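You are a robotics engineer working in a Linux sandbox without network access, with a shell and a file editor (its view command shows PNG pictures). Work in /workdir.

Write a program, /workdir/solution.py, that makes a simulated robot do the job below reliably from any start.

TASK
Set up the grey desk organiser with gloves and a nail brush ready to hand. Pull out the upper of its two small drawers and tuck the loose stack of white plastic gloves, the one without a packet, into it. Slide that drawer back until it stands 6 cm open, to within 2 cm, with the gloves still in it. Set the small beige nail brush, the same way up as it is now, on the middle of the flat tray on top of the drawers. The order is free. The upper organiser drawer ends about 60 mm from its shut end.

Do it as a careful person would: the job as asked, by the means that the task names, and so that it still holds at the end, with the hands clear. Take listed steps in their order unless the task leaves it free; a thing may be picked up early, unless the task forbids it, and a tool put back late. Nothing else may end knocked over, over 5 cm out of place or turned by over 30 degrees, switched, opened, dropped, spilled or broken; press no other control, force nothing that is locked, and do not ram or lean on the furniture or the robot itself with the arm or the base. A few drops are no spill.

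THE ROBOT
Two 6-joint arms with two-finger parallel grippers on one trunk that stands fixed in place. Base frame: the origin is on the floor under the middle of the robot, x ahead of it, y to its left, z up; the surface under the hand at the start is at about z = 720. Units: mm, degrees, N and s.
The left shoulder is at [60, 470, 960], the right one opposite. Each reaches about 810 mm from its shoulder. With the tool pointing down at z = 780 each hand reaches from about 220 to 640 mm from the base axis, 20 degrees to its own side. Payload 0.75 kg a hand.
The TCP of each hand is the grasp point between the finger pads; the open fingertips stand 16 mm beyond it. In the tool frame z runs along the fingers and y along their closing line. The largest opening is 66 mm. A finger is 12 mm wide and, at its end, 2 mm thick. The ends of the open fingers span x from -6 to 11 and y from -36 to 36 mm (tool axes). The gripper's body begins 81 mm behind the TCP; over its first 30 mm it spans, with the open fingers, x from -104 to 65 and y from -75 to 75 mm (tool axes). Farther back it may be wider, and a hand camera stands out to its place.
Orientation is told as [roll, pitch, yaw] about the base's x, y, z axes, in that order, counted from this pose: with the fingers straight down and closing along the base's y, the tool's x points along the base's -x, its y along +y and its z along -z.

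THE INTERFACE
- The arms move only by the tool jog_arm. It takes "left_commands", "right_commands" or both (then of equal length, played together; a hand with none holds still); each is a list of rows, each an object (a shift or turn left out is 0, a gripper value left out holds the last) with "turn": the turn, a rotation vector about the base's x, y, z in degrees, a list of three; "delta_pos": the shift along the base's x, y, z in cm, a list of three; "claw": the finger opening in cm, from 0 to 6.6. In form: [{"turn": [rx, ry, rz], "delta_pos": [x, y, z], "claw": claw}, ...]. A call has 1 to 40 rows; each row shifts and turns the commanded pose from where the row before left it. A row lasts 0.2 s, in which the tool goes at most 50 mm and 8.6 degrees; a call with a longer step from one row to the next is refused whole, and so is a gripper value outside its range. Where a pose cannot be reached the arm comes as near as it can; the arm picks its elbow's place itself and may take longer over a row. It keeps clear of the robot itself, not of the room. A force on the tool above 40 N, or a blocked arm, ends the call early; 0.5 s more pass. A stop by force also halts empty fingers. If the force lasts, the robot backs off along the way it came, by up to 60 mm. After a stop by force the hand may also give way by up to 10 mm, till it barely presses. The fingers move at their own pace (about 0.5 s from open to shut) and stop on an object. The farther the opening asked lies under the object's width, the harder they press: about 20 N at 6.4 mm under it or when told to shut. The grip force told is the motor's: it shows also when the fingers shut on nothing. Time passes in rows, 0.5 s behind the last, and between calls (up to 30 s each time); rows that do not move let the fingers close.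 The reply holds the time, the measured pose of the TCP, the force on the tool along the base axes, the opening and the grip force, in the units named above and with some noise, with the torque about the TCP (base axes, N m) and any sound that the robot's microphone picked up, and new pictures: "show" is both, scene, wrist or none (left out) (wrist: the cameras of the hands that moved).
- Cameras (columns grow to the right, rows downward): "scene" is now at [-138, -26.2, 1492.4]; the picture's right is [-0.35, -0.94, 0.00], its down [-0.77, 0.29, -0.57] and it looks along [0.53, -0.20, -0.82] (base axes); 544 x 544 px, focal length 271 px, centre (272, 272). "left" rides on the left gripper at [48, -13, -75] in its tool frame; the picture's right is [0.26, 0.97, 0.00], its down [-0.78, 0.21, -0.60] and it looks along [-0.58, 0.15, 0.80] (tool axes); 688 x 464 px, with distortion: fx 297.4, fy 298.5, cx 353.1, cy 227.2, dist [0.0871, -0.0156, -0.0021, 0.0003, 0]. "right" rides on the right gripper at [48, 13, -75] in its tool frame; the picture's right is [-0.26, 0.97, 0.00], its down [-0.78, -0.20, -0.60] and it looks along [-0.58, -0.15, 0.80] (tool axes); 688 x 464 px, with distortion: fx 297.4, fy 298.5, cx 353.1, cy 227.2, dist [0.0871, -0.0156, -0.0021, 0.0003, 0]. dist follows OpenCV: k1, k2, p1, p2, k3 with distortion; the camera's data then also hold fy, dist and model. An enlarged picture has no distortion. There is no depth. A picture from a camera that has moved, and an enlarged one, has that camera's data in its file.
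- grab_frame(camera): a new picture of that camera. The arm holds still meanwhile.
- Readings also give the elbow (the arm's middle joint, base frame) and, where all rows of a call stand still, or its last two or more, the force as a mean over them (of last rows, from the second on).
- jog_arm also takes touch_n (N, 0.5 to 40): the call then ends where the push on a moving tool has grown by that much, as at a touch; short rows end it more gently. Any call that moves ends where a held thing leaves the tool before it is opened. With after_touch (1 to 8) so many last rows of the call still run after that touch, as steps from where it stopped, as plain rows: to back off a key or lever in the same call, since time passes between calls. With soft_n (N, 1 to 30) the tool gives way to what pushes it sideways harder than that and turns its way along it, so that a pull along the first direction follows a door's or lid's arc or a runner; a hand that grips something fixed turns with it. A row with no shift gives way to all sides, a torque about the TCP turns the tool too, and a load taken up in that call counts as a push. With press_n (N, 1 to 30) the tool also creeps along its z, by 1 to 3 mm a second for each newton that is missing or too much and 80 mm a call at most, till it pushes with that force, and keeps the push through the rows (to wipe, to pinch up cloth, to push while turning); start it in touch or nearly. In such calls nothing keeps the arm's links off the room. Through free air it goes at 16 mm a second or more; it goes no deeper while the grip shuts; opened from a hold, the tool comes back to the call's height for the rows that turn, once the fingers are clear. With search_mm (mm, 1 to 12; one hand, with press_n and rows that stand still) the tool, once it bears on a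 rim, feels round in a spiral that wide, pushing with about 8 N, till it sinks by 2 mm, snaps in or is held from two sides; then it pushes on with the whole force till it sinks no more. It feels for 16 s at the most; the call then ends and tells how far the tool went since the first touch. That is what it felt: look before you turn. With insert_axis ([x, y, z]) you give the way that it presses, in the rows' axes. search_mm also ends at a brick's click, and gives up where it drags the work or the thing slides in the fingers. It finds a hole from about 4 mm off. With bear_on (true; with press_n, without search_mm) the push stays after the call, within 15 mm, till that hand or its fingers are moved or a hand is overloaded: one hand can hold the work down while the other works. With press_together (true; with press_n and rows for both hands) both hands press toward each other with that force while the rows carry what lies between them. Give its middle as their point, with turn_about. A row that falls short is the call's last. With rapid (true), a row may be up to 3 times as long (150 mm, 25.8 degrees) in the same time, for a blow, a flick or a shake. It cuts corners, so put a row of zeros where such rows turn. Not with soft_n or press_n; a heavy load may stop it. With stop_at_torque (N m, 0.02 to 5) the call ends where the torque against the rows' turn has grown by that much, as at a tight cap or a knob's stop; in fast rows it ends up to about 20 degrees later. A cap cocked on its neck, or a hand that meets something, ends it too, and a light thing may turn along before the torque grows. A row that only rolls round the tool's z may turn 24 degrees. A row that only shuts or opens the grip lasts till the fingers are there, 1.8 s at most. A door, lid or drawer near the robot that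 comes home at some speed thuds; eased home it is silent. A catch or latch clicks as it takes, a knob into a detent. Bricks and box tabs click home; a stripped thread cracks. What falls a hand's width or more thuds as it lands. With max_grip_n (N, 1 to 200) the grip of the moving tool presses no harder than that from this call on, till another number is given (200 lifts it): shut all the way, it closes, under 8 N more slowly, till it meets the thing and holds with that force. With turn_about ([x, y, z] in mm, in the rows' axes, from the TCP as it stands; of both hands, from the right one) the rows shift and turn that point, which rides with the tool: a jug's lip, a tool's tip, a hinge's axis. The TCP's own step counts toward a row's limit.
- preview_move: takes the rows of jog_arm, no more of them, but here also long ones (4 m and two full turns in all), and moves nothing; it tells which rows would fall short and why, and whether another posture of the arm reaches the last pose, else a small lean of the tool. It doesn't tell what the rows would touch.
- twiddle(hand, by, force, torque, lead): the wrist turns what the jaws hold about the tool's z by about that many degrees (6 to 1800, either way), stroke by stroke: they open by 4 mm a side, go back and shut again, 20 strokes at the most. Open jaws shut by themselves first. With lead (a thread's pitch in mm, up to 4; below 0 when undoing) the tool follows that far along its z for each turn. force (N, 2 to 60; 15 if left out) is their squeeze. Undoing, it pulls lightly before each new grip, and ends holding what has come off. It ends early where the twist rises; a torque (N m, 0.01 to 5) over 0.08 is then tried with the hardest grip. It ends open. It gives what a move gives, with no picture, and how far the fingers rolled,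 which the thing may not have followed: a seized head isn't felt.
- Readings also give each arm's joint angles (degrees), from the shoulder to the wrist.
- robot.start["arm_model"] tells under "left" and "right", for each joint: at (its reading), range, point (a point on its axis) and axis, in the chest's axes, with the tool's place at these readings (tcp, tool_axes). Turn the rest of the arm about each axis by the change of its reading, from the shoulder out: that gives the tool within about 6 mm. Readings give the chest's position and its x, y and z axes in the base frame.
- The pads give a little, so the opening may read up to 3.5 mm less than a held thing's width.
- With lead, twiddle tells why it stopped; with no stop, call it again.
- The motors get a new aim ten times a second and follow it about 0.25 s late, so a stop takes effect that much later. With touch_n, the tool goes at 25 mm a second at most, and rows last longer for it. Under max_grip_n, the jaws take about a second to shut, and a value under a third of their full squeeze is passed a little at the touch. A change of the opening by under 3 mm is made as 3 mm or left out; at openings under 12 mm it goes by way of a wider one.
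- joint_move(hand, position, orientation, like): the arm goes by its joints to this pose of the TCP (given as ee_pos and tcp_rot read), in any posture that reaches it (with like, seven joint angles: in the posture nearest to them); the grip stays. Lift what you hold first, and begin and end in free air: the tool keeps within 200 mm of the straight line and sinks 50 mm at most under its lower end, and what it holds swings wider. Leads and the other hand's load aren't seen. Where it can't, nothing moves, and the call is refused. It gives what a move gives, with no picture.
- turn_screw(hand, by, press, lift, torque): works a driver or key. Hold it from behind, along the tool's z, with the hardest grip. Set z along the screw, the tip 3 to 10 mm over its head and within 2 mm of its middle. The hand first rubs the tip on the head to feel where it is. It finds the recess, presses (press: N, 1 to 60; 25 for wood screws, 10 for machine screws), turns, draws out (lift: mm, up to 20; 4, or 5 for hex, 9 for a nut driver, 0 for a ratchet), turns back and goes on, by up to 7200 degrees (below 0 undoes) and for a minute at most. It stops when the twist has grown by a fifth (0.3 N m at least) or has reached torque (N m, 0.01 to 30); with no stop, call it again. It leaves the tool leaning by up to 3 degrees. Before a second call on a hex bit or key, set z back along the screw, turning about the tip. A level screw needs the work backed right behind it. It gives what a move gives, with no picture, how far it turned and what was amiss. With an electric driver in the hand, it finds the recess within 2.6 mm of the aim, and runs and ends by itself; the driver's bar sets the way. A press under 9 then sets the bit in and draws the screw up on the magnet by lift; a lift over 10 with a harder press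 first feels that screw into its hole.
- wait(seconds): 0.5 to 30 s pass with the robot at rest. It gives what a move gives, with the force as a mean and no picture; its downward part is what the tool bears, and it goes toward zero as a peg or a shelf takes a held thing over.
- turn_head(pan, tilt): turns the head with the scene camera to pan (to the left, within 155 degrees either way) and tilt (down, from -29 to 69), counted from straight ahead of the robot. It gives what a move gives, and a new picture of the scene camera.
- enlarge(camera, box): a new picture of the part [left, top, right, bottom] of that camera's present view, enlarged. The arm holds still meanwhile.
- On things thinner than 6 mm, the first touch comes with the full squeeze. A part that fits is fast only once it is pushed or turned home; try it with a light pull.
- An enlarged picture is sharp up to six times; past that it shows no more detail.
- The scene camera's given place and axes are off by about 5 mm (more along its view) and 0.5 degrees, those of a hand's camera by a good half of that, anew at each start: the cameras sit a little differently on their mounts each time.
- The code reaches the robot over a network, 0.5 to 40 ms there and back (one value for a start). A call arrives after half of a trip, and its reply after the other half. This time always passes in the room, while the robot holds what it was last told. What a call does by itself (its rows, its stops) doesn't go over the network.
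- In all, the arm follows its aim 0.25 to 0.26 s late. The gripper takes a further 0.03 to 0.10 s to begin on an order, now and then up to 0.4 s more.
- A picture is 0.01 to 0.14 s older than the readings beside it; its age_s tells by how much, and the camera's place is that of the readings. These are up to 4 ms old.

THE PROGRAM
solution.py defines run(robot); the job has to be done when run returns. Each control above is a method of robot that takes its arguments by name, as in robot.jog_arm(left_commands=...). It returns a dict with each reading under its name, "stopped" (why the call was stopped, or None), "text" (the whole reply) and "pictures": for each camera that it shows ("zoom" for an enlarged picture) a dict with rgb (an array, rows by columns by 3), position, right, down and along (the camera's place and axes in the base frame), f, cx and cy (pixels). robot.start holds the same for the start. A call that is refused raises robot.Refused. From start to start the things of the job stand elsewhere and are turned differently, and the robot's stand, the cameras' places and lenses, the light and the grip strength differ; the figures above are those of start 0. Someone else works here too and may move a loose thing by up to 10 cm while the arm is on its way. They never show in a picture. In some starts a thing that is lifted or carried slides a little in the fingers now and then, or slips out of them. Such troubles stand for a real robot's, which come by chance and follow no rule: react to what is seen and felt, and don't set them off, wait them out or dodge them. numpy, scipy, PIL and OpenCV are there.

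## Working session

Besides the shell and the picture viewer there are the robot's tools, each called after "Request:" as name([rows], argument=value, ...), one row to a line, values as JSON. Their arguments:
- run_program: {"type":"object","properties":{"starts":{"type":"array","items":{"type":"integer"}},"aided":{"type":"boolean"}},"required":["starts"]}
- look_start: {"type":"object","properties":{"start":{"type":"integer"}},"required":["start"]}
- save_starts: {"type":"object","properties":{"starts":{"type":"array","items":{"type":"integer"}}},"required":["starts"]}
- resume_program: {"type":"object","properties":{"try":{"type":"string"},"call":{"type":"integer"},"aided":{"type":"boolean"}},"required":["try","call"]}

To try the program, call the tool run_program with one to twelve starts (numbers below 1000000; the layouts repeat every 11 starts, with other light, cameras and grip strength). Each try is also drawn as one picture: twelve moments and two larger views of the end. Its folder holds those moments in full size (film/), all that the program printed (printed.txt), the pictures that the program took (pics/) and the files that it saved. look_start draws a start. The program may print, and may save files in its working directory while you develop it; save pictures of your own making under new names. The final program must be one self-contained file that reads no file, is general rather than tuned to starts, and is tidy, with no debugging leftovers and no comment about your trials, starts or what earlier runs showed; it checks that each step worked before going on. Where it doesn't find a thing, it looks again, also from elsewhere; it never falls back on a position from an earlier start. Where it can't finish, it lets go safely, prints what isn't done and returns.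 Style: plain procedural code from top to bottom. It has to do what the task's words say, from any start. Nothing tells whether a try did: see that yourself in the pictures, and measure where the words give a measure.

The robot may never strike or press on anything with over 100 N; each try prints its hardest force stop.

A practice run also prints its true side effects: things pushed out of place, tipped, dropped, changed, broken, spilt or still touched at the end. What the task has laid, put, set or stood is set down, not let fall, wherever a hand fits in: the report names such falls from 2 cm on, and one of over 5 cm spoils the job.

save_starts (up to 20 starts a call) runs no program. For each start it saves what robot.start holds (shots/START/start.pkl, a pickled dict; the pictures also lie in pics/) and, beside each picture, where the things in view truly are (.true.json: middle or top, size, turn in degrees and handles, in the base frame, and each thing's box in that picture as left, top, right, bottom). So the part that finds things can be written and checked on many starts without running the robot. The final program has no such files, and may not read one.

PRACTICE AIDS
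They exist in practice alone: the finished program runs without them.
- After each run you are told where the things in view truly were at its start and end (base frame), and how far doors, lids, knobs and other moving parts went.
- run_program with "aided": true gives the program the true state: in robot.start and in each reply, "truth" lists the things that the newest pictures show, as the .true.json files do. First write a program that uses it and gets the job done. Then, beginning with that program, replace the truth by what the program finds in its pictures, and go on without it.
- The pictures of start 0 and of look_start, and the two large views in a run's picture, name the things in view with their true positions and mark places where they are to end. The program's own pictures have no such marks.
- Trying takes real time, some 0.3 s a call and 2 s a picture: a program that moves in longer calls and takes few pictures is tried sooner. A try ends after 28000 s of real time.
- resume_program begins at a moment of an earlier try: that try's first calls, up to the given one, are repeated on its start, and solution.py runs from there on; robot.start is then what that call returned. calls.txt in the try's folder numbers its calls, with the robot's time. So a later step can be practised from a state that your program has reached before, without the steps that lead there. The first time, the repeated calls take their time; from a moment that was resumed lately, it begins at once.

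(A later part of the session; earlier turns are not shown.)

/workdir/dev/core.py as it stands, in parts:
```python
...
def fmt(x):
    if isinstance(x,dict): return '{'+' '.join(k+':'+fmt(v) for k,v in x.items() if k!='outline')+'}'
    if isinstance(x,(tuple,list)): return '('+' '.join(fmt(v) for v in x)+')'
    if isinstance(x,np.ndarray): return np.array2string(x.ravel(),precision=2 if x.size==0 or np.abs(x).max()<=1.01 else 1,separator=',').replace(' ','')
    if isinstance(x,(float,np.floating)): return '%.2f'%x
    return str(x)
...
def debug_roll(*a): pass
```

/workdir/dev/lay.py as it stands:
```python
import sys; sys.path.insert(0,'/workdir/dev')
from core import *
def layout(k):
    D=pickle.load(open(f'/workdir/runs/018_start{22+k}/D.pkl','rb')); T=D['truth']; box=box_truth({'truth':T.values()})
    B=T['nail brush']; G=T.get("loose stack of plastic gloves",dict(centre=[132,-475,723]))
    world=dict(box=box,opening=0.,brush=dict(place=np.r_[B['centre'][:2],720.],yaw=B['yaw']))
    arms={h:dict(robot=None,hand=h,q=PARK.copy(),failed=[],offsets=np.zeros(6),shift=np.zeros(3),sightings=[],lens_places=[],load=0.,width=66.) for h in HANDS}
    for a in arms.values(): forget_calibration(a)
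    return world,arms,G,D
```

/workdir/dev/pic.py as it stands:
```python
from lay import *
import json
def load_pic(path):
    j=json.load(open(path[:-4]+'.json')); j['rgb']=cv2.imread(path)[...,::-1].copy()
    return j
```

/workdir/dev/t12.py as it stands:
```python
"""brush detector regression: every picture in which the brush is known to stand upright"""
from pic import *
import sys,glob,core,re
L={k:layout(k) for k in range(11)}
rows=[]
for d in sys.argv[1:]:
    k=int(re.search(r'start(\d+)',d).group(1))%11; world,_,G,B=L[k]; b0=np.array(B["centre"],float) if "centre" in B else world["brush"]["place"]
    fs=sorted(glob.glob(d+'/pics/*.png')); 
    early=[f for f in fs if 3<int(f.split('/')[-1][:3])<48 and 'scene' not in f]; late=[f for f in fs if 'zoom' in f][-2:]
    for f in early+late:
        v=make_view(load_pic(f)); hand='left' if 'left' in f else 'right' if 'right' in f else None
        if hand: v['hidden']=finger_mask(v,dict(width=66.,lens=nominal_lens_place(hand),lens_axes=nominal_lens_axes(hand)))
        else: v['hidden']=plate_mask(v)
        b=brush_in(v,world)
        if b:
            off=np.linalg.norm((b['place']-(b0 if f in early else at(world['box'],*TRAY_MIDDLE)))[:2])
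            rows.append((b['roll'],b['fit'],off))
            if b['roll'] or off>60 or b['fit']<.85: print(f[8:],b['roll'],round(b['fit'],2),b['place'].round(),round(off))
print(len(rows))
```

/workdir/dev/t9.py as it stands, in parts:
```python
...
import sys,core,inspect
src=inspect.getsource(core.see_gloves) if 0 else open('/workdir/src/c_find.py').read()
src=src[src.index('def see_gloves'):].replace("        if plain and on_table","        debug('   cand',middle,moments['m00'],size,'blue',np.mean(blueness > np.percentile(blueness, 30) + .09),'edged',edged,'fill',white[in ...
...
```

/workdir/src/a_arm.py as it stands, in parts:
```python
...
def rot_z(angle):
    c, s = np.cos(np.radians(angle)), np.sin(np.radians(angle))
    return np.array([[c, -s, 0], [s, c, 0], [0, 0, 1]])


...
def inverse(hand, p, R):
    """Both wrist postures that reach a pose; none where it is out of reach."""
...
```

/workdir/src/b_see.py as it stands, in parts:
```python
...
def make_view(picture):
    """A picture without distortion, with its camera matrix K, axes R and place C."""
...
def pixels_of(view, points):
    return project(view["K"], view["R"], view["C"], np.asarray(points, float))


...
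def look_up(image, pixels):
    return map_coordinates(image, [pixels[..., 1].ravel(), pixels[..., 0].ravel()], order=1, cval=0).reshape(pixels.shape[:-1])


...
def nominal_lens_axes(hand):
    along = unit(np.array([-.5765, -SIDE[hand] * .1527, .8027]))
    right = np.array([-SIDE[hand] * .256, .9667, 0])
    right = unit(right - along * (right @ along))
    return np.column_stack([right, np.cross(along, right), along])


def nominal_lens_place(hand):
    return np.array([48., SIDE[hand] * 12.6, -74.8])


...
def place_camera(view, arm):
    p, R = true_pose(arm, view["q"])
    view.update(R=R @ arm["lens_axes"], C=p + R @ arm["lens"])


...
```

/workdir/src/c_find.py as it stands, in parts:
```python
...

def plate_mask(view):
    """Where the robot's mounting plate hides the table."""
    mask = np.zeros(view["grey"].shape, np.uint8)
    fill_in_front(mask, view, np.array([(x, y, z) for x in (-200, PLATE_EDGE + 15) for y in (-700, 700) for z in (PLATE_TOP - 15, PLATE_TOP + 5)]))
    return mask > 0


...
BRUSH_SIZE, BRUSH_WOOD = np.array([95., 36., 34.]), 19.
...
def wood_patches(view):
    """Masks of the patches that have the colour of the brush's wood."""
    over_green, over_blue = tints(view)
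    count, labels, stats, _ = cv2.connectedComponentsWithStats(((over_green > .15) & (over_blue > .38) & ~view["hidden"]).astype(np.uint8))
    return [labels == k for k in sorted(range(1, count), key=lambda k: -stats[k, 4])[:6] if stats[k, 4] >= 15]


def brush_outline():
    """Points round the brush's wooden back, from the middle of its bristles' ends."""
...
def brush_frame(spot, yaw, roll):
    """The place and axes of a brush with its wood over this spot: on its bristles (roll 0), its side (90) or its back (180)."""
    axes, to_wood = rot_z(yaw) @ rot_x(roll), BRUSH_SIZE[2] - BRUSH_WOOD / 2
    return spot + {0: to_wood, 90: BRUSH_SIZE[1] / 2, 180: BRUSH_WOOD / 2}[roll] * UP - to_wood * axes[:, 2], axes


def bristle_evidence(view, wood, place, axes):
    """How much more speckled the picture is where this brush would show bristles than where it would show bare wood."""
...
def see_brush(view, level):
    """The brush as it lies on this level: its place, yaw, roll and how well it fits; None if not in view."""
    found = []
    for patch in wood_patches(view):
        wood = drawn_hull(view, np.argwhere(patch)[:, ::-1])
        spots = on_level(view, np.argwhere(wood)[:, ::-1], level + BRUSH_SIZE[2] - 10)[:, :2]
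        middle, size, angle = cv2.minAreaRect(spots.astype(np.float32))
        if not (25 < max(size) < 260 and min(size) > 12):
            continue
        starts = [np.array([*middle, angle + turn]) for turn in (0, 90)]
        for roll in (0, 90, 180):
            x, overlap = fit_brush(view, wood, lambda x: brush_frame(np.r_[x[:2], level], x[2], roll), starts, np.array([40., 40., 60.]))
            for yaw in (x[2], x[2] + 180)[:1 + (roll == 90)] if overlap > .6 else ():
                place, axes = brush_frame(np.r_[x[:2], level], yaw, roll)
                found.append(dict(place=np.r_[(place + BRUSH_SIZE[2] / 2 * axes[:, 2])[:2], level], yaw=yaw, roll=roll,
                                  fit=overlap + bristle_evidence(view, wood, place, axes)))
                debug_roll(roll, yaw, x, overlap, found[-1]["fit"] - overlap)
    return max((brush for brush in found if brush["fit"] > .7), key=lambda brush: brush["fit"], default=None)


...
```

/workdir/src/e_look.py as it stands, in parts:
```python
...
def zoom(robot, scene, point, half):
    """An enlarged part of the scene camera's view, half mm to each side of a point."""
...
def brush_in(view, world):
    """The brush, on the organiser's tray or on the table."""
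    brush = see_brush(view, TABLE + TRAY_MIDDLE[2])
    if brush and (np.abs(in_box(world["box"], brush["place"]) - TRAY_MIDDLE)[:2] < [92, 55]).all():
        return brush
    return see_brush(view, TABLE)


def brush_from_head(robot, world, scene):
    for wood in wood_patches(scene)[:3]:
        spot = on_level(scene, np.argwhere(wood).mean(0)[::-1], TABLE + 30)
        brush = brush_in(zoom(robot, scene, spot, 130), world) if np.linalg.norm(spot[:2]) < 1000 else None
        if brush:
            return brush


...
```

```bash
cd /workdir/dev; python t11.py 720 ../runs/037_start117/pics/037_left.png ../runs/037_start120/pics/010_zoom.png ../runs/037_start122/pics/029_left.png ../runs/037_start123/pics/026_right.png ../runs/037_start124/pics/009_zoom.png ../runs/037_start124/pics/018_left.png ../runs/037_start125/pics/029_right.png
```

```text
037_start117 037_left.png 0 0/26: 0.76-0.01 90/23: 0.75-0.08 90/203: 0.75-0.05 180/26: 0.80-0.16
037_start120 010_zoom.png 0 0/155: 0.71-0.00 90/142: 0.63-0.20 90/322: 0.63-0.12 180/155: 0.73-0.25
037_start122 029_left.png 180 0/168: 0.76-0.00 180/196: 0.94-0.18
037_start123 026_right.png 90 0/33: 0.89-0.01 90/160: 0.93+0.00 90/340: 0.93-0.19
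037_start124 009_zoom.png 0 0/161: 0.73-0.00 180/165: 0.73-0.24
037_start124 018_left.png 0 0/0: 0.79-0.05 180/56: 0.73-0.19
037_start125 029_right.png 0 0/116: 0.89-0.12 90/142: 0.77-0.04 90/322: 0.77-0.16
```

View /tmp/m.png

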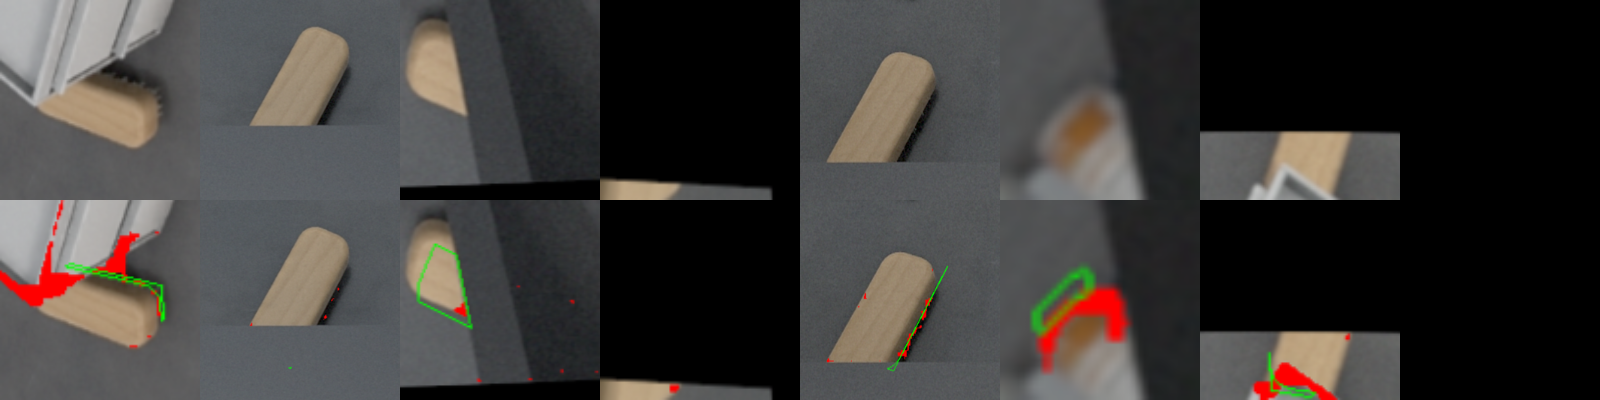

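```bash
cd /workdir/dev; python - <<'E'
from pic import *
import core
core.debug_roll=lambda *a: print(fmt(a))
T=[]
for f in ['../runs/037_start124/pics/009_zoom.png','../runs/037_start120/pics/010_zoom.png','../runs/035_start69/pics/009_zoom.png']:
    v=make_view(load_pic(f)); v['hidden']=plate_mask(v); b=see_brush(v,720.); print(fmt(b))
    im=(255*(v['rgb'][...,::-1]/255.)**.6).astype(np.uint8).copy(); im[v['hidden'],0]=200
    if b:
        p,A=brush_frame(b['place'],b['yaw'],0); cv2.polylines(im,[cv2.convexHull(pixels_of(v,p+brush_outline()@A.T).astype(np.int32))],True,(0,255,0))
    for w in wood_patches(v): cv2.drawContours(im,cv2.findContours(w.astype(np.uint8),cv2.RETR_LIST,cv2.CHAIN_APPROX_NONE)[0],-1,(0,0,255),1)
    T.append(cv2.resize(im,(450,450)))
cv2.imwrite('/tmp/m.png',np.hstack(T))
E
head -2 ../runs/037_start124/out.txt; grep "brush from" ../runs/037_start124/out.txt
```

```text
(0 161.51 [265.,200.,161.5] 0.73 -0.00)
(90 160.20 [245.1,204.9,160.2] 0.69 -0.14)
(90 340.20 [245.1,204.9,160.2] 0.69 -0.10)
(180 165.39 [251.9,209.1,165.4] 0.86 -0.24)
{place:[265.,200.,720.] yaw:161.51 roll:0 fit:0.73}
(0 155.24 [245.3,31.4,155.2] 0.83 0.00)
(90 148.43 [250.,33.9,148.4] 0.66 -0.17)
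(90 328.43 [250.,33.9,148.4] 0.66 -0.12)
(180 157.79 [253.4,30.9,157.8] 0.81 -0.25)
{place:[245.3,31.4,720.] yaw:155.24 roll:0 fit:0.83}
None
WORLD [457.3,-10.9,720.] 0.44 op 3.00 brush ([-211.6,219.8,0.] 162.44 0.89) gloves ([293.7,-385.9,723.] 17110.11 -89.26) False
    t 16.3 upper(0.00) nail ([245,206,737] -19.00 0) loose([279,-393,723] 726.00 [222,-326,722,219,-459,723,359,-449,723,339,-318,722])
brush from hand {place:[243.,207.8,720.] yaw:161.73 overlap:0.98} {place:[244.,207.2,720.] yaw:162.44 overlap:0.89}
brush from hand {place:[243.4,207.8,720.] yaw:-18.02 overlap:0.98} {place:[243.,207.8,720.] yaw:161.73 overlap:0.98}
```

View /tmp/m.png

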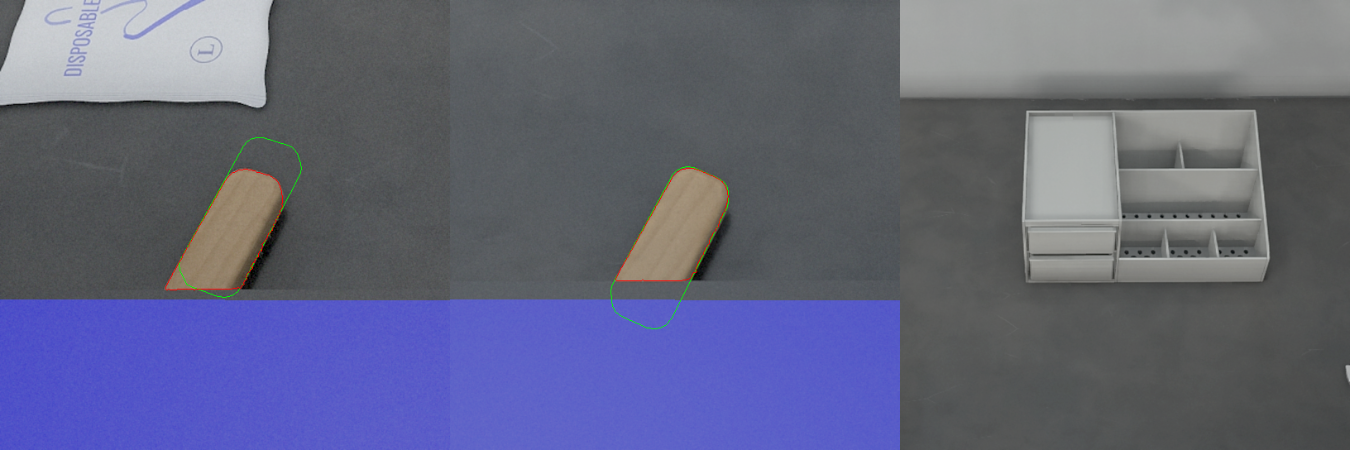

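```bash
cd /workdir/dev; python - <<'E'
from pic import *
import glob
out=[]
for d in sorted(glob.glob('../runs/03[567]_*')):
    f=sorted(glob.glob(d+'/pics/*scene.png'))[1]; v=make_view(load_pic(f))
    xs=np.arange(130,230,1.); ys=np.arange(-300,300,3.)
    P=np.stack([*np.meshgrid(xs,ys),np.full((len(ys),len(xs)),810.)],-1)
    g=look_up(v['grey'],pixels_of(v,P)); dg=np.abs(g[:,4:]-g[:,:-4]); m=np.median(dg,0)
    out.append((int(d.split('start')[1])%11,int(xs[2+m.argmax()]),round(float(m.max()),1)))
print(sorted(out))
E
```

```text
[(0, 187, 1.5), (0, 193, 1.6), (0, 195, 3.1), (1, 195, 1.0), (1, 224, 1.5), (1, 227, 1.8), (2, 193, 1.4), (2, 223, 1.1), (3, 181, 0.8), (3, 188, 2.6), (3, 189, 2.0), (4, 184, 1.9), (4, 186, 1.4), (4, 193, 1.7), (4, 196, 1.2), (5, 174, 1.6), (5, 178, 2.2), (5, 183, 2.1), (5, 190, 1.0), (6, 193, 37.5), (6, 194, 22.9), (6, 196, 32.6), (7, 182, 1.3), (7, 219, 0.9), (8, 190, 1.6), (8, 192, 1.5), (8, 198, 2.5), (9, 182, 2.1), (9, 187, 1.5), (9, 192, 1.7), (10, 185, 1.9), (10, 189, 1.9), (10, 194, 2.4)]
```

```bash
cd /workdir/dev; grep calibrated ../runs/038_start127/out.txt | tail -1; python - <<'E'
from pic import *
import re
l=[l for l in open('../runs/038_start127/out.txt') if l.startswith('calibrated')][-1]
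A=[np.array(eval(x)) for x in re.findall(r'\[.*?\]',l)]
arm=dict(hand='right',offsets=A[1],shift=A[2],lens=nominal_lens_place('right')+A[3],lens_axes=nominal_lens_axes('right'))
T=[]
for n in ('082','087','090','101'):
    v=make_view(load_pic(f'../runs/038_start127/pics/{n}_right.png'))
    R=v['R']@nominal_lens_axes('right').T; p=v['C']-R@nominal_lens_place('right')
    v['q']=[q for q in inverse('right',p,R) if q[4]>0][0]; place_camera(v,arm); print(n,v['C'])
    im=(255*(v['rgb'][...,::-1]/255.)**.5).astype(np.uint8).copy()
    for (x,z),c in (((165,810),(0,255,0)),((165,785),(0,160,0)),((190,810),(0,0,255)),((190,785),(255,0,255))):
        P=np.c_[np.full(200,x),np.linspace(-700,-200,200),np.full(200,z)]; P=P[(P-v['C'])@v['R'][:,2]>10]
        for px in pixels_of(v,P): cv2.circle(im,tuple(int(a) for a in np.clip(px,-9,999)),1,c,-1)
    T.append(im)
cv2.imwrite('/tmp/m.png',np.vstack([np.hstack(T[:2]),np.hstack(T[2:])]))
E
```

```text
calibrated right [0.7,2.9,0.8,1.7,0.4] [0.1,0.1,0.2,0.1,2.,-1.] [14.1,6.,1.6] [3.2,-0.5,-4.9]
082 [ 388.3 -383.9  927.7]
087 [ 255.  -453.   958.8]
090 [ 222.9 -455.4  872.7]
101 [ 223.2 -455.5  830.8]
```

View /tmp/m.png

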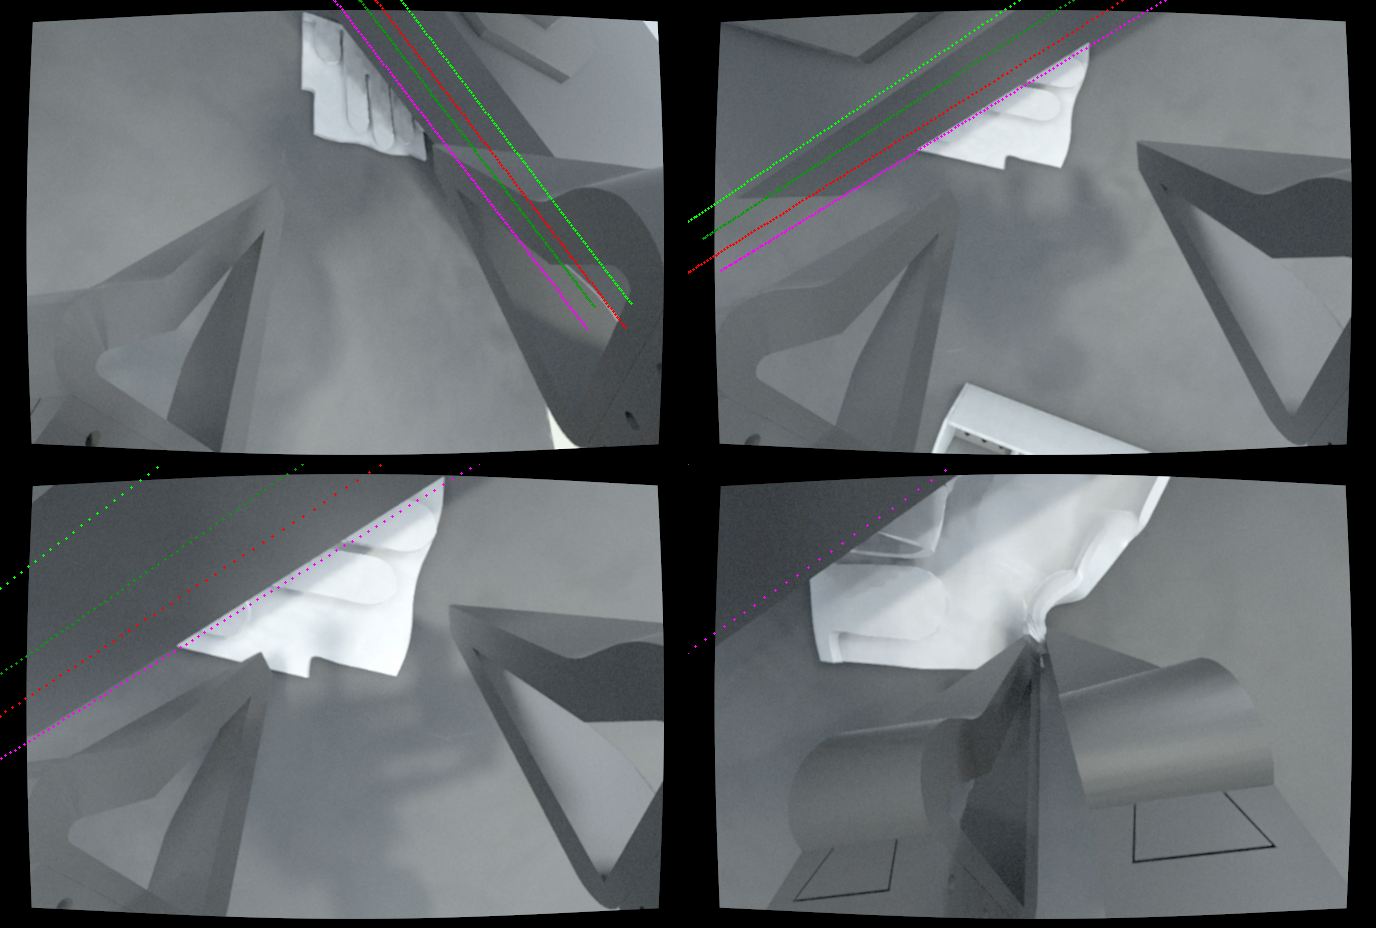

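```bash
cd /workdir; python - <<'E'
p='src/c_find.py'; s=open(p).read()
s=s.replace('def plate_mask(view):','def plate_mask(view, margin=15):').replace('(-200, PLATE_EDGE + 15)','(-200, PLATE_EDGE + margin)')
s=s.replace('''                found.append(dict(place=np.r_[(place + BRUSH_SIZE[2] / 2 * axes[:, 2])[:2], level], yaw=yaw, roll=roll,
                                  fit=overlap + bristle_evidence(view, wood, place, axes)))
                debug_roll(roll, yaw, x, overlap, found[-1]["fit"] - overlap)
    return max((brush for brush in found if brush["fit"] > .7), key=lambda brush: brush["fit"], default=None)
''','''                evidence = bristle_evidence(view, wood, place, axes)
                debug_roll(roll, yaw, x, overlap, evidence)
                if evidence > (.01 if roll else -.2):
                    found.append(dict(place=np.r_[(place + BRUSH_SIZE[2] / 2 * axes[:, 2])[:2], level], yaw=yaw, roll=roll, fit=overlap + evidence))
    return max(found, key=lambda brush: brush["fit"], default=None)
''')
open(p,'w').write(s)
p='src/e_look.py'; s=open(p).read()
s=s.replace('''        brush = brush_in(zoom(robot, scene, spot, 130), world) if np.linalg.norm(spot[:2]) < 1000 else None
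        if brush:
            return brush
''','''        if np.linalg.norm(spot[:2]) < 1000:
            close = zoom(robot, scene, spot, 130)
            brush = brush_in(dict(close, hidden=plate_mask(close, 38)), world)
            if brush:
                return brush
''')
open(p,'w').write(s)
E
cd dev; sed -i "s/else: v\['hidden'\]=plate_mask(v)/else: v['hidden']=plate_mask(v,38)/" t12.py; time python t12.py ../runs/037_* ../runs/036_* ../runs/035_*
```

```text
037_start117/pics/037_left.png 0 0.75 [576. 253. 720.] 5
037_start122/pics/017_left.png 0 0.67 [ 753. -413.  720.] 721
037_start122/pics/029_left.png 0 0.76 [356. 214. 720.] 21
037_start124/pics/018_left.png 0 0.74 [ 808. -801.  720.] 1153
037_start125/pics/029_right.png 0 0.77 [448. -72. 720.] 35
036_start100/pics/015_left.png 0 0.57 [ 757. -392.  720.] 706
036_start102/pics/017_left.png 0 0.52 [ 788. -768.  720.] 1115
036_start103/pics/014_right.png 0 0.83 [483. -57. 720.] 13
036_start104/pics/026_right.png 0 0.83 [441.  50. 720.] 29
036_start109/pics/008_zoom.png 0 0.65 [255.   6. 720.] 20
035_start59/pics/017_right.png 0 0.74 [483. -55. 720.] 11
035_start60/pics/027_right.png 90 0.75 [ 851. -720.  720.] 888
035_start67/pics/019_left.png 0 0.57 [ 751. -402.  720.] 711
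035_start69/pics/019_left.png 0 0.84 [ 810. -790.  720.] 1145
035_start70/pics/008_zoom.png 90 0.96 [475. -60. 720.] 11
035_start70/pics/017_right.png 0 0.79 [480. -52. 720.] 6
035_start71/pics/020_right.png 0 0.79 [476.  66. 720.] 22
035_start71/pics/028_right.png 0 0.75 [438.  41. 720.] 39
234
real	2m2.368s
user	1m55.777s
sys	0m3.285s
```

```bash
cd /workdir/dev; python - <<'E'
from pic import *
import core
core.debug_roll=lambda *a: print('  ',fmt(a))
T=[]
for f in ['../runs/036_start109/pics/008_zoom.png','../runs/035_start70/pics/008_zoom.png','../runs/035_start70/pics/009_zoom.png']:
    v=make_view(load_pic(f)); v['hidden']=plate_mask(v,38); b=see_brush(v,720.); print(fmt(b))
    im=(255*(v['rgb'][...,::-1]/255.)**.6).astype(np.uint8).copy(); im[v['hidden'],0]=200
    if b:
        p,A=brush_frame(b['place'],b['yaw'],0); cv2.polylines(im,[cv2.convexHull(pixels_of(v,p+brush_outline()@A.T).astype(np.int32))],True,(0,255,0))
    for w in wood_patches(v): cv2.drawContours(im,cv2.findContours(w.astype(np.uint8),cv2.RETR_LIST,cv2.CHAIN_APPROX_NONE)[0],-1,(0,0,255),1)
    T.append(cv2.resize(im,(450,450)))
cv2.imwrite('/tmp/m.png',np.hstack(T))
E
```

```text
   (0 154.45 [254.9,6.5,154.5] 0.65 0.00)
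   (90 146.33 [257.5,10.8,146.3] 0.62 -0.20)
   (90 326.33 [257.5,10.8,146.3] 0.62 -0.18)
   (180 152.97 [242.9,16.9,153.] 0.97 -0.24)
{place:[254.9,6.5,720.] yaw:154.45 roll:0 fit:0.65}
   (0 95.46 [477.5,-58.,95.5] 0.95 -0.14)
   (90 95.60 [482.2,-59.1,95.6] 0.89 0.07)
   (90 275.60 [482.2,-59.1,95.6] 0.89 -0.24)
   (180 95.56 [489.7,-60.1,95.6] 0.94 -0.37)
{place:[474.7,-59.8,720.] yaw:95.60 roll:90 fit:0.96}
   (0 -84.94 [477.,-57.7,-84.9] 0.97 0.00)
   (90 95.44 [481.8,-58.7,95.4] 0.91 -0.12)
   (90 275.44 [481.8,-58.7,95.4] 0.91 -0.07)
   (180 95.34 [489.1,-59.6,95.3] 0.96 -0.20)
{place:[477.,-57.7,720.] yaw:-84.94 roll:0 fit:0.98}
```

View /tmp/m.png

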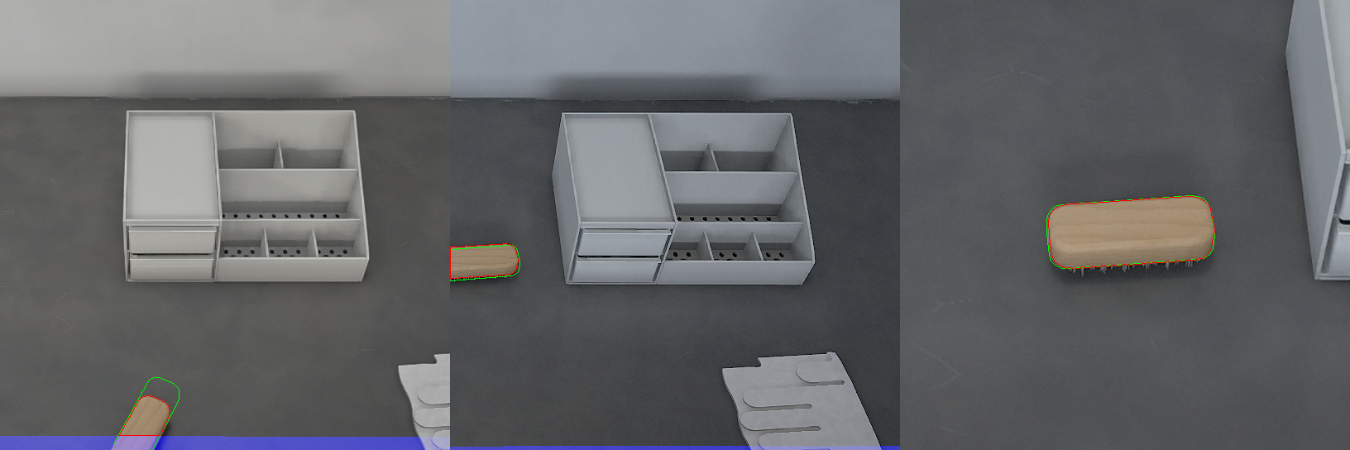

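```bash
cd /workdir; python - <<'E'
p='src/c_find.py'; s=open(p).read()
s=s.replace('''        starts = [np.array([*middle, angle + turn]) for turn in (0, 90)]
''','''        starts = [np.r_[middle + shift * rot_z(yaw)[:2, 0], yaw] for yaw in (angle, angle + 90) for shift in (-15, 15)]
''')
open(p,'w').write(s)
E
cat > dev/stub_tip.py <<'E'
import sys; sys.path.insert(0,'/workdir/dev')
import core, contextlib, traceback
core.gloves_are_in=core.drawer_is_set=lambda world: True
N=[1]
see,roll=core.see_brush,core.roll_brush_over
def see2(view,level):
    b=see(view,level)
    return dict(b,roll=180) if b and N[0]>0 else b
def roll2(*a):
    roll(*a); N[0]-=1
core.see_brush,core.roll_brush_over=see2,roll2
def run(robot):
    with open('out.txt','w',buffering=1) as f, contextlib.redirect_stdout(f):
        try: core.run(robot)
        except Exception: traceback.print_exc(file=f)
E
cp dev/stub_tip.py solution.py; cd dev;  python t12.py ../runs/036_start109 ../runs/037_start12[04]
```

```text
037_start124/pics/018_left.png 0 0.67 [ 806. -796.  720.] 1148
24
```

Request:
run_program(starts=[132,133,135,139,141], aided=true)

```text
start 132: the program ran to its end; ended at 248 s after 193 calls; force stops 0; side effects: none; picture: runs/041_start132/film.png
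truly, at the start (base frame, mm): upper organiser drawer middle [545.0, -163.0, 789.0], slid to 0.0 (shut 0.0, open 145.0); loose stack of plastic gloves middle [279.0, -293.0, 723.0], its own corners [[222.0, -226.0, 722.0], [219.0, -359.0, 723.0], [359.0, -349.0, 723.0], [339.0, -218.0, 722.0]], 100% lying open; nail brush middle [415.0, 83.0, 737.0], turned 172.0 degrees; top tray of the organiser top [550.0, -163.0, 826.0], turned -90.0 degrees; lower organiser drawer middle [545.0, -163.0, 739.0], slid to 0.0 (shut 0.0, open 145.0); desk organiser middle [550.0, -251.0, 776.0], turned -90.0 degrees; pen middle [538.0, -615.0, 725.0], turned -84.0 degrees; glue stick middle [650.0, -572.0, 768.0], turned -70.0 degrees; pen middle [568.0, -610.0, 725.0], turned -94.0 degrees; marker pen middle [603.0, -620.0, 729.0], turned -87.0 degrees
truly, at the end (base frame, mm): upper organiser drawer middle [545.0, -163.0, 789.0], slid to 0.0 (shut 0.0, open 145.0); loose stack of plastic gloves middle [279.0, -293.0, 723.0], its own corners [[222.0, -226.0, 722.0], [219.0, -359.0, 723.0], [359.0, -349.0, 723.0], [339.0, -218.0, 722.0]], 100% lying open; nail brush middle [549.0, -162.0, 843.0], turned 0.0 degrees; top tray of the organiser top [550.0, -163.0, 826.0], turned -90.0 degrees
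truly, parts that move: upper organiser drawer slides from 0 (shut) to 145 (open) mm: 0 at the start, 0 to 0 on the way, 0 at the end; lower organiser drawer slides from 0 (shut) to 145 (open) mm: 0 at the start, 0 to 0 on the way, 0 at the end

start 133: the program ran to its end; ended at 233 s after 181 calls; force stops 0; side effects: none; picture: runs/041_start133/film.png
truly, at the start (base frame, mm): upper organiser drawer middle [642.0, 138.0, 789.0], slid to 0.0 (shut 0.0, open 145.0); loose stack of plastic gloves middle [329.0, -143.0, 723.0], its own corners [[272.0, -76.0, 722.0], [270.0, -209.0, 723.0], [409.0, -199.0, 723.0], [389.0, -68.0, 722.0]], 100% lying open; nail brush middle [365.0, 195.0, 737.0], turned -160.0 degrees; top tray of the organiser top [647.0, 138.0, 826.0], turned -90.0 degrees
truly, at the end (base frame, mm): upper organiser drawer middle [642.0, 138.0, 789.0], slid to 0.0 (shut 0.0, open 145.0); loose stack of plastic gloves middle [329.0, -143.0, 723.0], its own corners [[272.0, -76.0, 722.0], [270.0, -209.0, 723.0], [409.0, -199.0, 723.0], [389.0, -68.0, 722.0]], 100% lying open; nail brush middle [655.0, 139.0, 843.0], turned 166.0 degrees; top tray of the organiser top [647.0, 138.0, 826.0], turned -90.0 degrees
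truly, parts that move: upper organiser drawer slides from 0 (shut) to 145 (open) mm: 0 at the start, 0 to 0 on the way, 0 at the end; lower organiser drawer slides from 0 (shut) to 145 (open) mm: 0 at the start, 0 to 0 on the way, 0 at the end

start 135: the program ran to its end; ended at 301 s after 215 calls; force stops 0; side effects: none; picture: runs/041_start135/film.png
truly, at the start (base frame, mm): upper organiser drawer middle [545.0, -15.0, 789.0], slid to 0.0 (shut 0.0, open 145.0); loose stack of plastic gloves middle [279.0, -393.0, 723.0], its own corners [[222.0, -326.0, 722.0], [219.0, -459.0, 723.0], [359.0, -449.0, 723.0], [339.0, -318.0, 722.0]], 100% lying open; nail brush middle [245.0, 206.0, 737.0], turned -19.0 degrees; top tray of the organiser top [550.0, -15.0, 826.0], turned -90.0 degrees; desk organiser middle [550.0, -103.0, 776.0], turned -90.0 degrees; packet of large gloves middle [461.0, 292.0, 723.0], its own corners [[348.0, 199.0, 721.0], [463.0, 205.0, 720.0], [463.0, 380.0, 720.0], [349.0, 384.0, 726.0]], 75% lying open
truly, at the end (base frame, mm): upper organiser drawer middle [545.0, -15.0, 789.0], slid to 0.0 (shut 0.0, open 145.0); loose stack of plastic gloves middle [279.0, -393.0, 723.0], its own corners [[222.0, -326.0, 722.0], [219.0, -459.0, 723.0], [359.0, -449.0, 723.0], [339.0, -318.0, 722.0]], 100% lying open; nail brush middle [550.0, -15.0, 843.0], turned -168.0 degrees; top tray of the organiser top [550.0, -15.0, 826.0], turned -90.0 degrees
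truly, parts that move: upper organiser drawer slides from 0 (shut) to 145 (open) mm: 0 at the start, 0 to 0 on the way, 0 at the end; lower organiser drawer slides from 0 (shut) to 145 (open) mm: 0 at the start, 0 to 0 on the way, 0 at the end

start 139: the program ran to its end; ended at 123 s after 80 calls; force stops 0; side effects: none; picture: runs/041_start139/film.png
truly, at the start (base frame, mm): upper organiser drawer middle [651.0, 138.0, 789.0], slid to 0.0 (shut 0.0, open 145.0); loose stack of plastic gloves middle [329.0, -143.0, 723.0], its own corners [[272.0, -76.0, 722.0], [270.0, -209.0, 723.0], [409.0, -199.0, 723.0], [389.0, -68.0, 722.0]], 100% lying open; nail brush middle [581.0, 253.0, 737.0], turned 22.0 degrees; top tray of the organiser top [656.0, 138.0, 826.0], turned -90.0 degrees; lower organiser drawer middle [651.0, 138.0, 739.0], slid to 0.0 (shut 0.0, open 145.0)
truly, at the end (base frame, mm): upper organiser drawer middle [651.0, 138.0, 789.0], slid to 0.0 (shut 0.0, open 145.0); loose stack of plastic gloves middle [329.0, -143.0, 723.0], its own corners [[272.0, -76.0, 722.0], [270.0, -209.0, 723.0], [409.0, -199.0, 723.0], [389.0, -68.0, 722.0]], 100% lying open; nail brush middle [581.0, 253.0, 737.0], turned 22.0 degrees; top tray of the organiser top [656.0, 138.0, 826.0], turned -90.0 degrees
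truly, parts that move: upper organiser drawer slides from 0 (shut) to 145 (open) mm: 0 at the start, 0 to 0 on the way, 0 at the end; lower organiser drawer slides from 0 (shut) to 145 (open) mm: 0 at the start, 0 to 0 on the way, 0 at the end

start 141: the program ran to its end; ended at 204 s after 155 calls; force stops 0; side effects: none; picture: runs/041_start141/film.png
truly, at the start (base frame, mm): upper organiser drawer middle [545.0, 44.0, 789.0], slid to 0.0 (shut 0.0, open 145.0); loose stack of plastic gloves middle [279.0, -293.0, 723.0], its own corners [[222.0, -226.0, 722.0], [219.0, -359.0, 723.0], [359.0, -349.0, 723.0], [339.0, -218.0, 722.0]], 100% lying open; nail brush middle [269.0, 247.0, 737.0], turned 175.0 degrees; top tray of the organiser top [550.0, 44.0, 826.0], turned -90.0 degrees; desk organiser middle [550.0, -44.0, 776.0], turned -90.0 degrees; lower organiser drawer middle [545.0, 44.0, 739.0], slid to 0.0 (shut 0.0, open 145.0); packet of large gloves middle [461.0, 392.0, 723.0], its own corners [[348.0, 299.0, 721.0], [463.0, 305.0, 720.0], [463.0, 480.0, 720.0], [349.0, 484.0, 726.0]], 75% lying open
truly, at the end (base frame, mm): upper organiser drawer middle [545.0, 44.0, 789.0], slid to 0.0 (shut 0.0, open 145.0); loose stack of plastic gloves middle [279.0, -293.0, 723.0], its own corners [[222.0, -226.0, 722.0], [219.0, -359.0, 723.0], [359.0, -349.0, 723.0], [339.0, -218.0, 722.0]], 100% lying open; nail brush middle [550.0, 45.0, 843.0], turned -13.0 degrees; top tray of the organiser top [550.0, 44.0, 826.0], turned -90.0 degrees
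truly, parts that move: upper organiser drawer slides from 0 (shut) to 145 (open) mm: 0 at the start, 0 to 0 on the way, 0 at the end; lower organiser drawer slides from 0 (shut) to 145 (open) mm: 0 at the start, 0 to 0 on the way, 0 at the end
```

```bash
cd /workdir; for d in runs/041_*; do echo == $d; grep "^WORLD\|^Setback\|^brush plan\|Done\|Not done\|Error" $d/out.txt | sed 's/gloves (.*//; s/gloves None.*//; s/WORLD.*brush/W/' | cut -c1-150 | uniq | head -24; done
```

```text
== runs/041_start132
W ([-43.7,246.6,0.] 171.06 180 0.96) 
brush plan 2.85 left [0.,0.,25.] [0.,0.,-1.] {place:[300.,140.,720.] yaw:330 tipped:True cost:0.00}
W ([-4.3,419.3,0.] 16.06 90 1.28) 
brush plan 2.80 left [0.,0.,25.] [0.,0.,-1.] {place:[300.,-20.,720.] yaw:330 tipped:True cost:0.00}
W ([-146.,175.8,0.] 149.97 0 0.96) 
brush plan 1.36 right [0.,0.,25.] [0.41,0.,-0.91] {place:[553.7,-167.5,826.] yaw:-1.19 cost:0.00}
Setback: the right arm was stopped: stopped in row 7 (right hand): the held thing left the tool; the commanded pose is now the measured one
W ([-144.7,173.5,0.] 156.94 0 0.96) 
brush plan 1.13 right [0.,0.,25.] [-0.41,0.,-0.91] {place:[553.8,-167.4,826.] yaw:178.84 cost:0.00}
W ([91.8,-0.4,106.] 178.35 0 0.96) 
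Done.
== runs/041_start133
W ([-188.6,55.7,0.] 20.50 180 0.97) 
brush plan 2.92 left [0.,0.,25.] [0.,0.,-1.] {place:[420.,60.,720.] yaw:0 tipped:True cost:0.00}
W ([-128.7,-48.8,0.] 180.98 90 1.20) 
brush plan 2.81 left [0.,0.,25.] [0.,0.,-1.] {place:[360.,260.,720.] yaw:150 tipped:True cost:0.00}
Setback: the left arm was stopped: stopped in row 8 (left hand): the held thing left the tool; the commanded pose is now the measured one
W ([-137.,-48.1,0.] 181.27 90 1.17) 
brush plan 2.78 left [0.,0.,25.] [0.,0.,-1.] {place:[390.,260.,720.] yaw:150 tipped:True cost:0.00}
W ([-179.1,87.7,0.] -30.61 0 0.95) 
brush plan 5.95 left [-22.,0.,25.] [0.59,0.,-0.81] {place:[642.6,134.9,826.] yaw:-12.70 cost:0.23}
W ([98.8,1.3,106.] 166.41 0 0.92) 
Done.
== runs/041_start135
W ([-214.4,222.8,0.] 161.74 180 0.97) 
brush plan 3.65 left [0.,0.,25.] [0.21,0.,-0.98] {place:[300.,-20.,720.] yaw:330 tipped:True cost:0.00}
W ([-150.5,12.3,0.] 150.17 90 1.05) 
brush plan 3.14 left [0.,0.,25.] [-0.21,0.,-0.98] {place:[300.,-100.,720.] yaw:0 tipped:True cost:0.00}
W ([-165.6,-51.4,0.] 179.41 0 0.98) 
brush plan 7.01 right [0.,0.,25.] [0.,0.,-1.] {place:[300.,-220.,720.] yaw:120 cost:6.78}
W ([-167.9,-213.2,0.] 121.33 0 0.98) 
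brush plan 3.70 right [-22.,0.,25.] [0.59,0.,-0.81] {place:[555.8,-8.4,826.] yaw:12.08 cost:0.23}
W ([94.,0.1,106.] 12.26 0 0.95) 
Done.
== runs/041_start139
W ([17.1,116.2,0.] 22.28 180 1.00) 
Setback: no arm can roll the brush over
W ([17.6,116.3,0.] 22.25 180 1.00) 
Setback: no arm can roll the brush over
W ([17.6,116.2,0.] 22.16 180 1.00) 
Setback: no arm can roll the brush over
W ([18.1,116.8,0.] 21.83 180 1.00) 
Setback: no arm can roll the brush over
W ([17.9,116.8,0.] 21.93 180 1.00) 
Setback: no arm can roll the brush over
W ([17.4,116.4,0.] 22.11 180 1.00) 
Setback: no arm can roll the brush over
W ([18.3,116.4,0.] 22.19 180 1.00) 
Setback: no arm can roll the brush over
W ([17.9,116.6,0.] 21.89 180 1.00) 
Setback: no arm can roll the brush over
W ([18.1,116.3,0.] 22.19 180 0.99) 
Setback: no arm can roll the brush over
W ([17.8,116.3,0.] 22.10 180 0.99) 
Setback: no arm can roll the brush over
W ([17.8,116.7,0.] 21.94 180 1.00) 
Setback: no arm can roll the brush over
W ([17.9,116.6,0.] 21.75 180 0.99) 
Setback: no arm can roll the brush over
== runs/041_start141
W ([-189.1,202.5,0.] 175.31 180 0.98) 
brush plan 2.86 left [0.,0.,25.] [0.,0.,-1.] {place:[300.,-20.,720.] yaw:330 tipped:True cost:0.00}
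W ([-145.2,-36.5,0.] 154.13 90 1.08) 
brush plan 2.87 left [0.,0.,25.] [0.,0.,-1.] {place:[300.,220.,720.] yaw:330 tipped:True cost:0.00}
W ([-149.8,208.,0.] 151.37 0 0.96) 
brush plan 2.69 left [0.,0.,25.] [0.59,0.,-0.81] {place:[556.1,40.7,826.] yaw:-11.91 cost:0.23}
W ([90.9,0.9,106.] 167.68 0 0.95) 
Done.
```

```bash
cd /workdir; grep -A1 "^tipped\|^opened\|^rolled\|^pressed" runs/041_start132/out.txt runs/041_start135/out.txt -h | grep -v "^--" | sed 's/loose.*//; s/T desk ([^)]*)//' | cut -c1-150 | head -44
```

```text
pressed -3.92 4.90
tipped tip [310.1,153.9,737.1] w 32.60 F [-10.5,6.,12.6] q [23.,45.,112.,76.,66.,116.]
    T upper(0.00) nail ([306,165,743] -29.00 56) 
opened tip [309.8,152.1,740.9] w 40.70 F [-10.4,7.,18.4] q [23.,45.,112.,76.,66.,116.]
    T upper(0.00) nail ([305,164,742] -29.00 50) 
rolled tip [331.3,194.7,744.4] w 42.60 F [-1.7,-1.1,-9.3] q [16.,45.,112.,69.,69.,116.]
    T upper(0.00) nail ([327,206,744] -29.00 46) 
pressed -1.60 6.10
tipped tip [310.1,-6.3,739.6] w 32.90 F [-12.,10.3,14.6] q [41.,55.,87.,82.,61.,-44.]
     upper(0.00) nail ([307,0,742] -29.00 31) 
opened tip [309.6,-7.4,741.1] w 40.70 F [-13.2,12.3,15.3] q [41.,55.,86.,82.,61.,-43.]
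     upper(0.00) nail ([308,2,741] -29.00 26) 
rolled tip [330.7,35.5,745.6] w 41.90 F [9.8,-8.,-11.3] q [36.,52.,90.,78.,64.,-46.]
     upper(0.00) nail ([313,13,737] -29.00 0) 
pressed 1.94 5.30
down tip [557.5,-167.1,845.9] w 34.80 F [4.1,2.3,6.1] q [37.,37.,76.,-17.,46.,48.]
pressed -0.34 5.10
tipped tip [314.4,-7.4,741.] w 35.00 F [-7.7,9.9,12.4] q [47.,50.,100.,98.,47.,120.]
     upper(0.00) nail ([306,-6,744] 150.00 58) 
opened tip [313.5,-7.4,742.1] w 42.00 F [-3.7,2.1,1.7] q [47.,50.,100.,98.,47.,121.]
     upper(0.00) nail ([304,-8,741] 150.00 61) 
rolled tip [334.7,32.7,744.2] w 42.00 F [8.1,-8.6,-12.5] q [41.,48.,103.,94.,51.,119.]
     upper(0.00) nail ([308,-2,737] 151.00 77) 
pressed -2.30 4.30
tipped tip [299.3,-83.,739.] w 33.10 F [-8.6,11.3,12.] q [55.,55.,87.,100.,41.,144.]
     upper(0.00) nail ([294,-81,743] 0.00 30) 
opened tip [299.2,-84.3,741.6] w 41.40 F [-2.,1.7,1.2] q [55.,55.,87.,100.,41.,144.]
     upper(0.00) nail ([294,-81,742] 0.00 31) 
rolled tip [297.7,-38.2,745.2] w 42.20 F [7.3,-10.6,-12.] q [52.,50.,98.,103.,43.,136.]
     upper(0.00) nail ([293,-65,737] -1.00 0) 
pressed 0.10 6.60
down tip [299.,-220.9,731.6] w 35.00 F [-4.7,-4.7,13.] q [47.,26.,124.,-2.,29.,103.]
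pressed -4.45 5.00
down tip [544.7,-10.,838.2] w 35.00 F [-3.3,-1.4,9.9] q [52.,49.,61.,-35.,43.,-126.]
```

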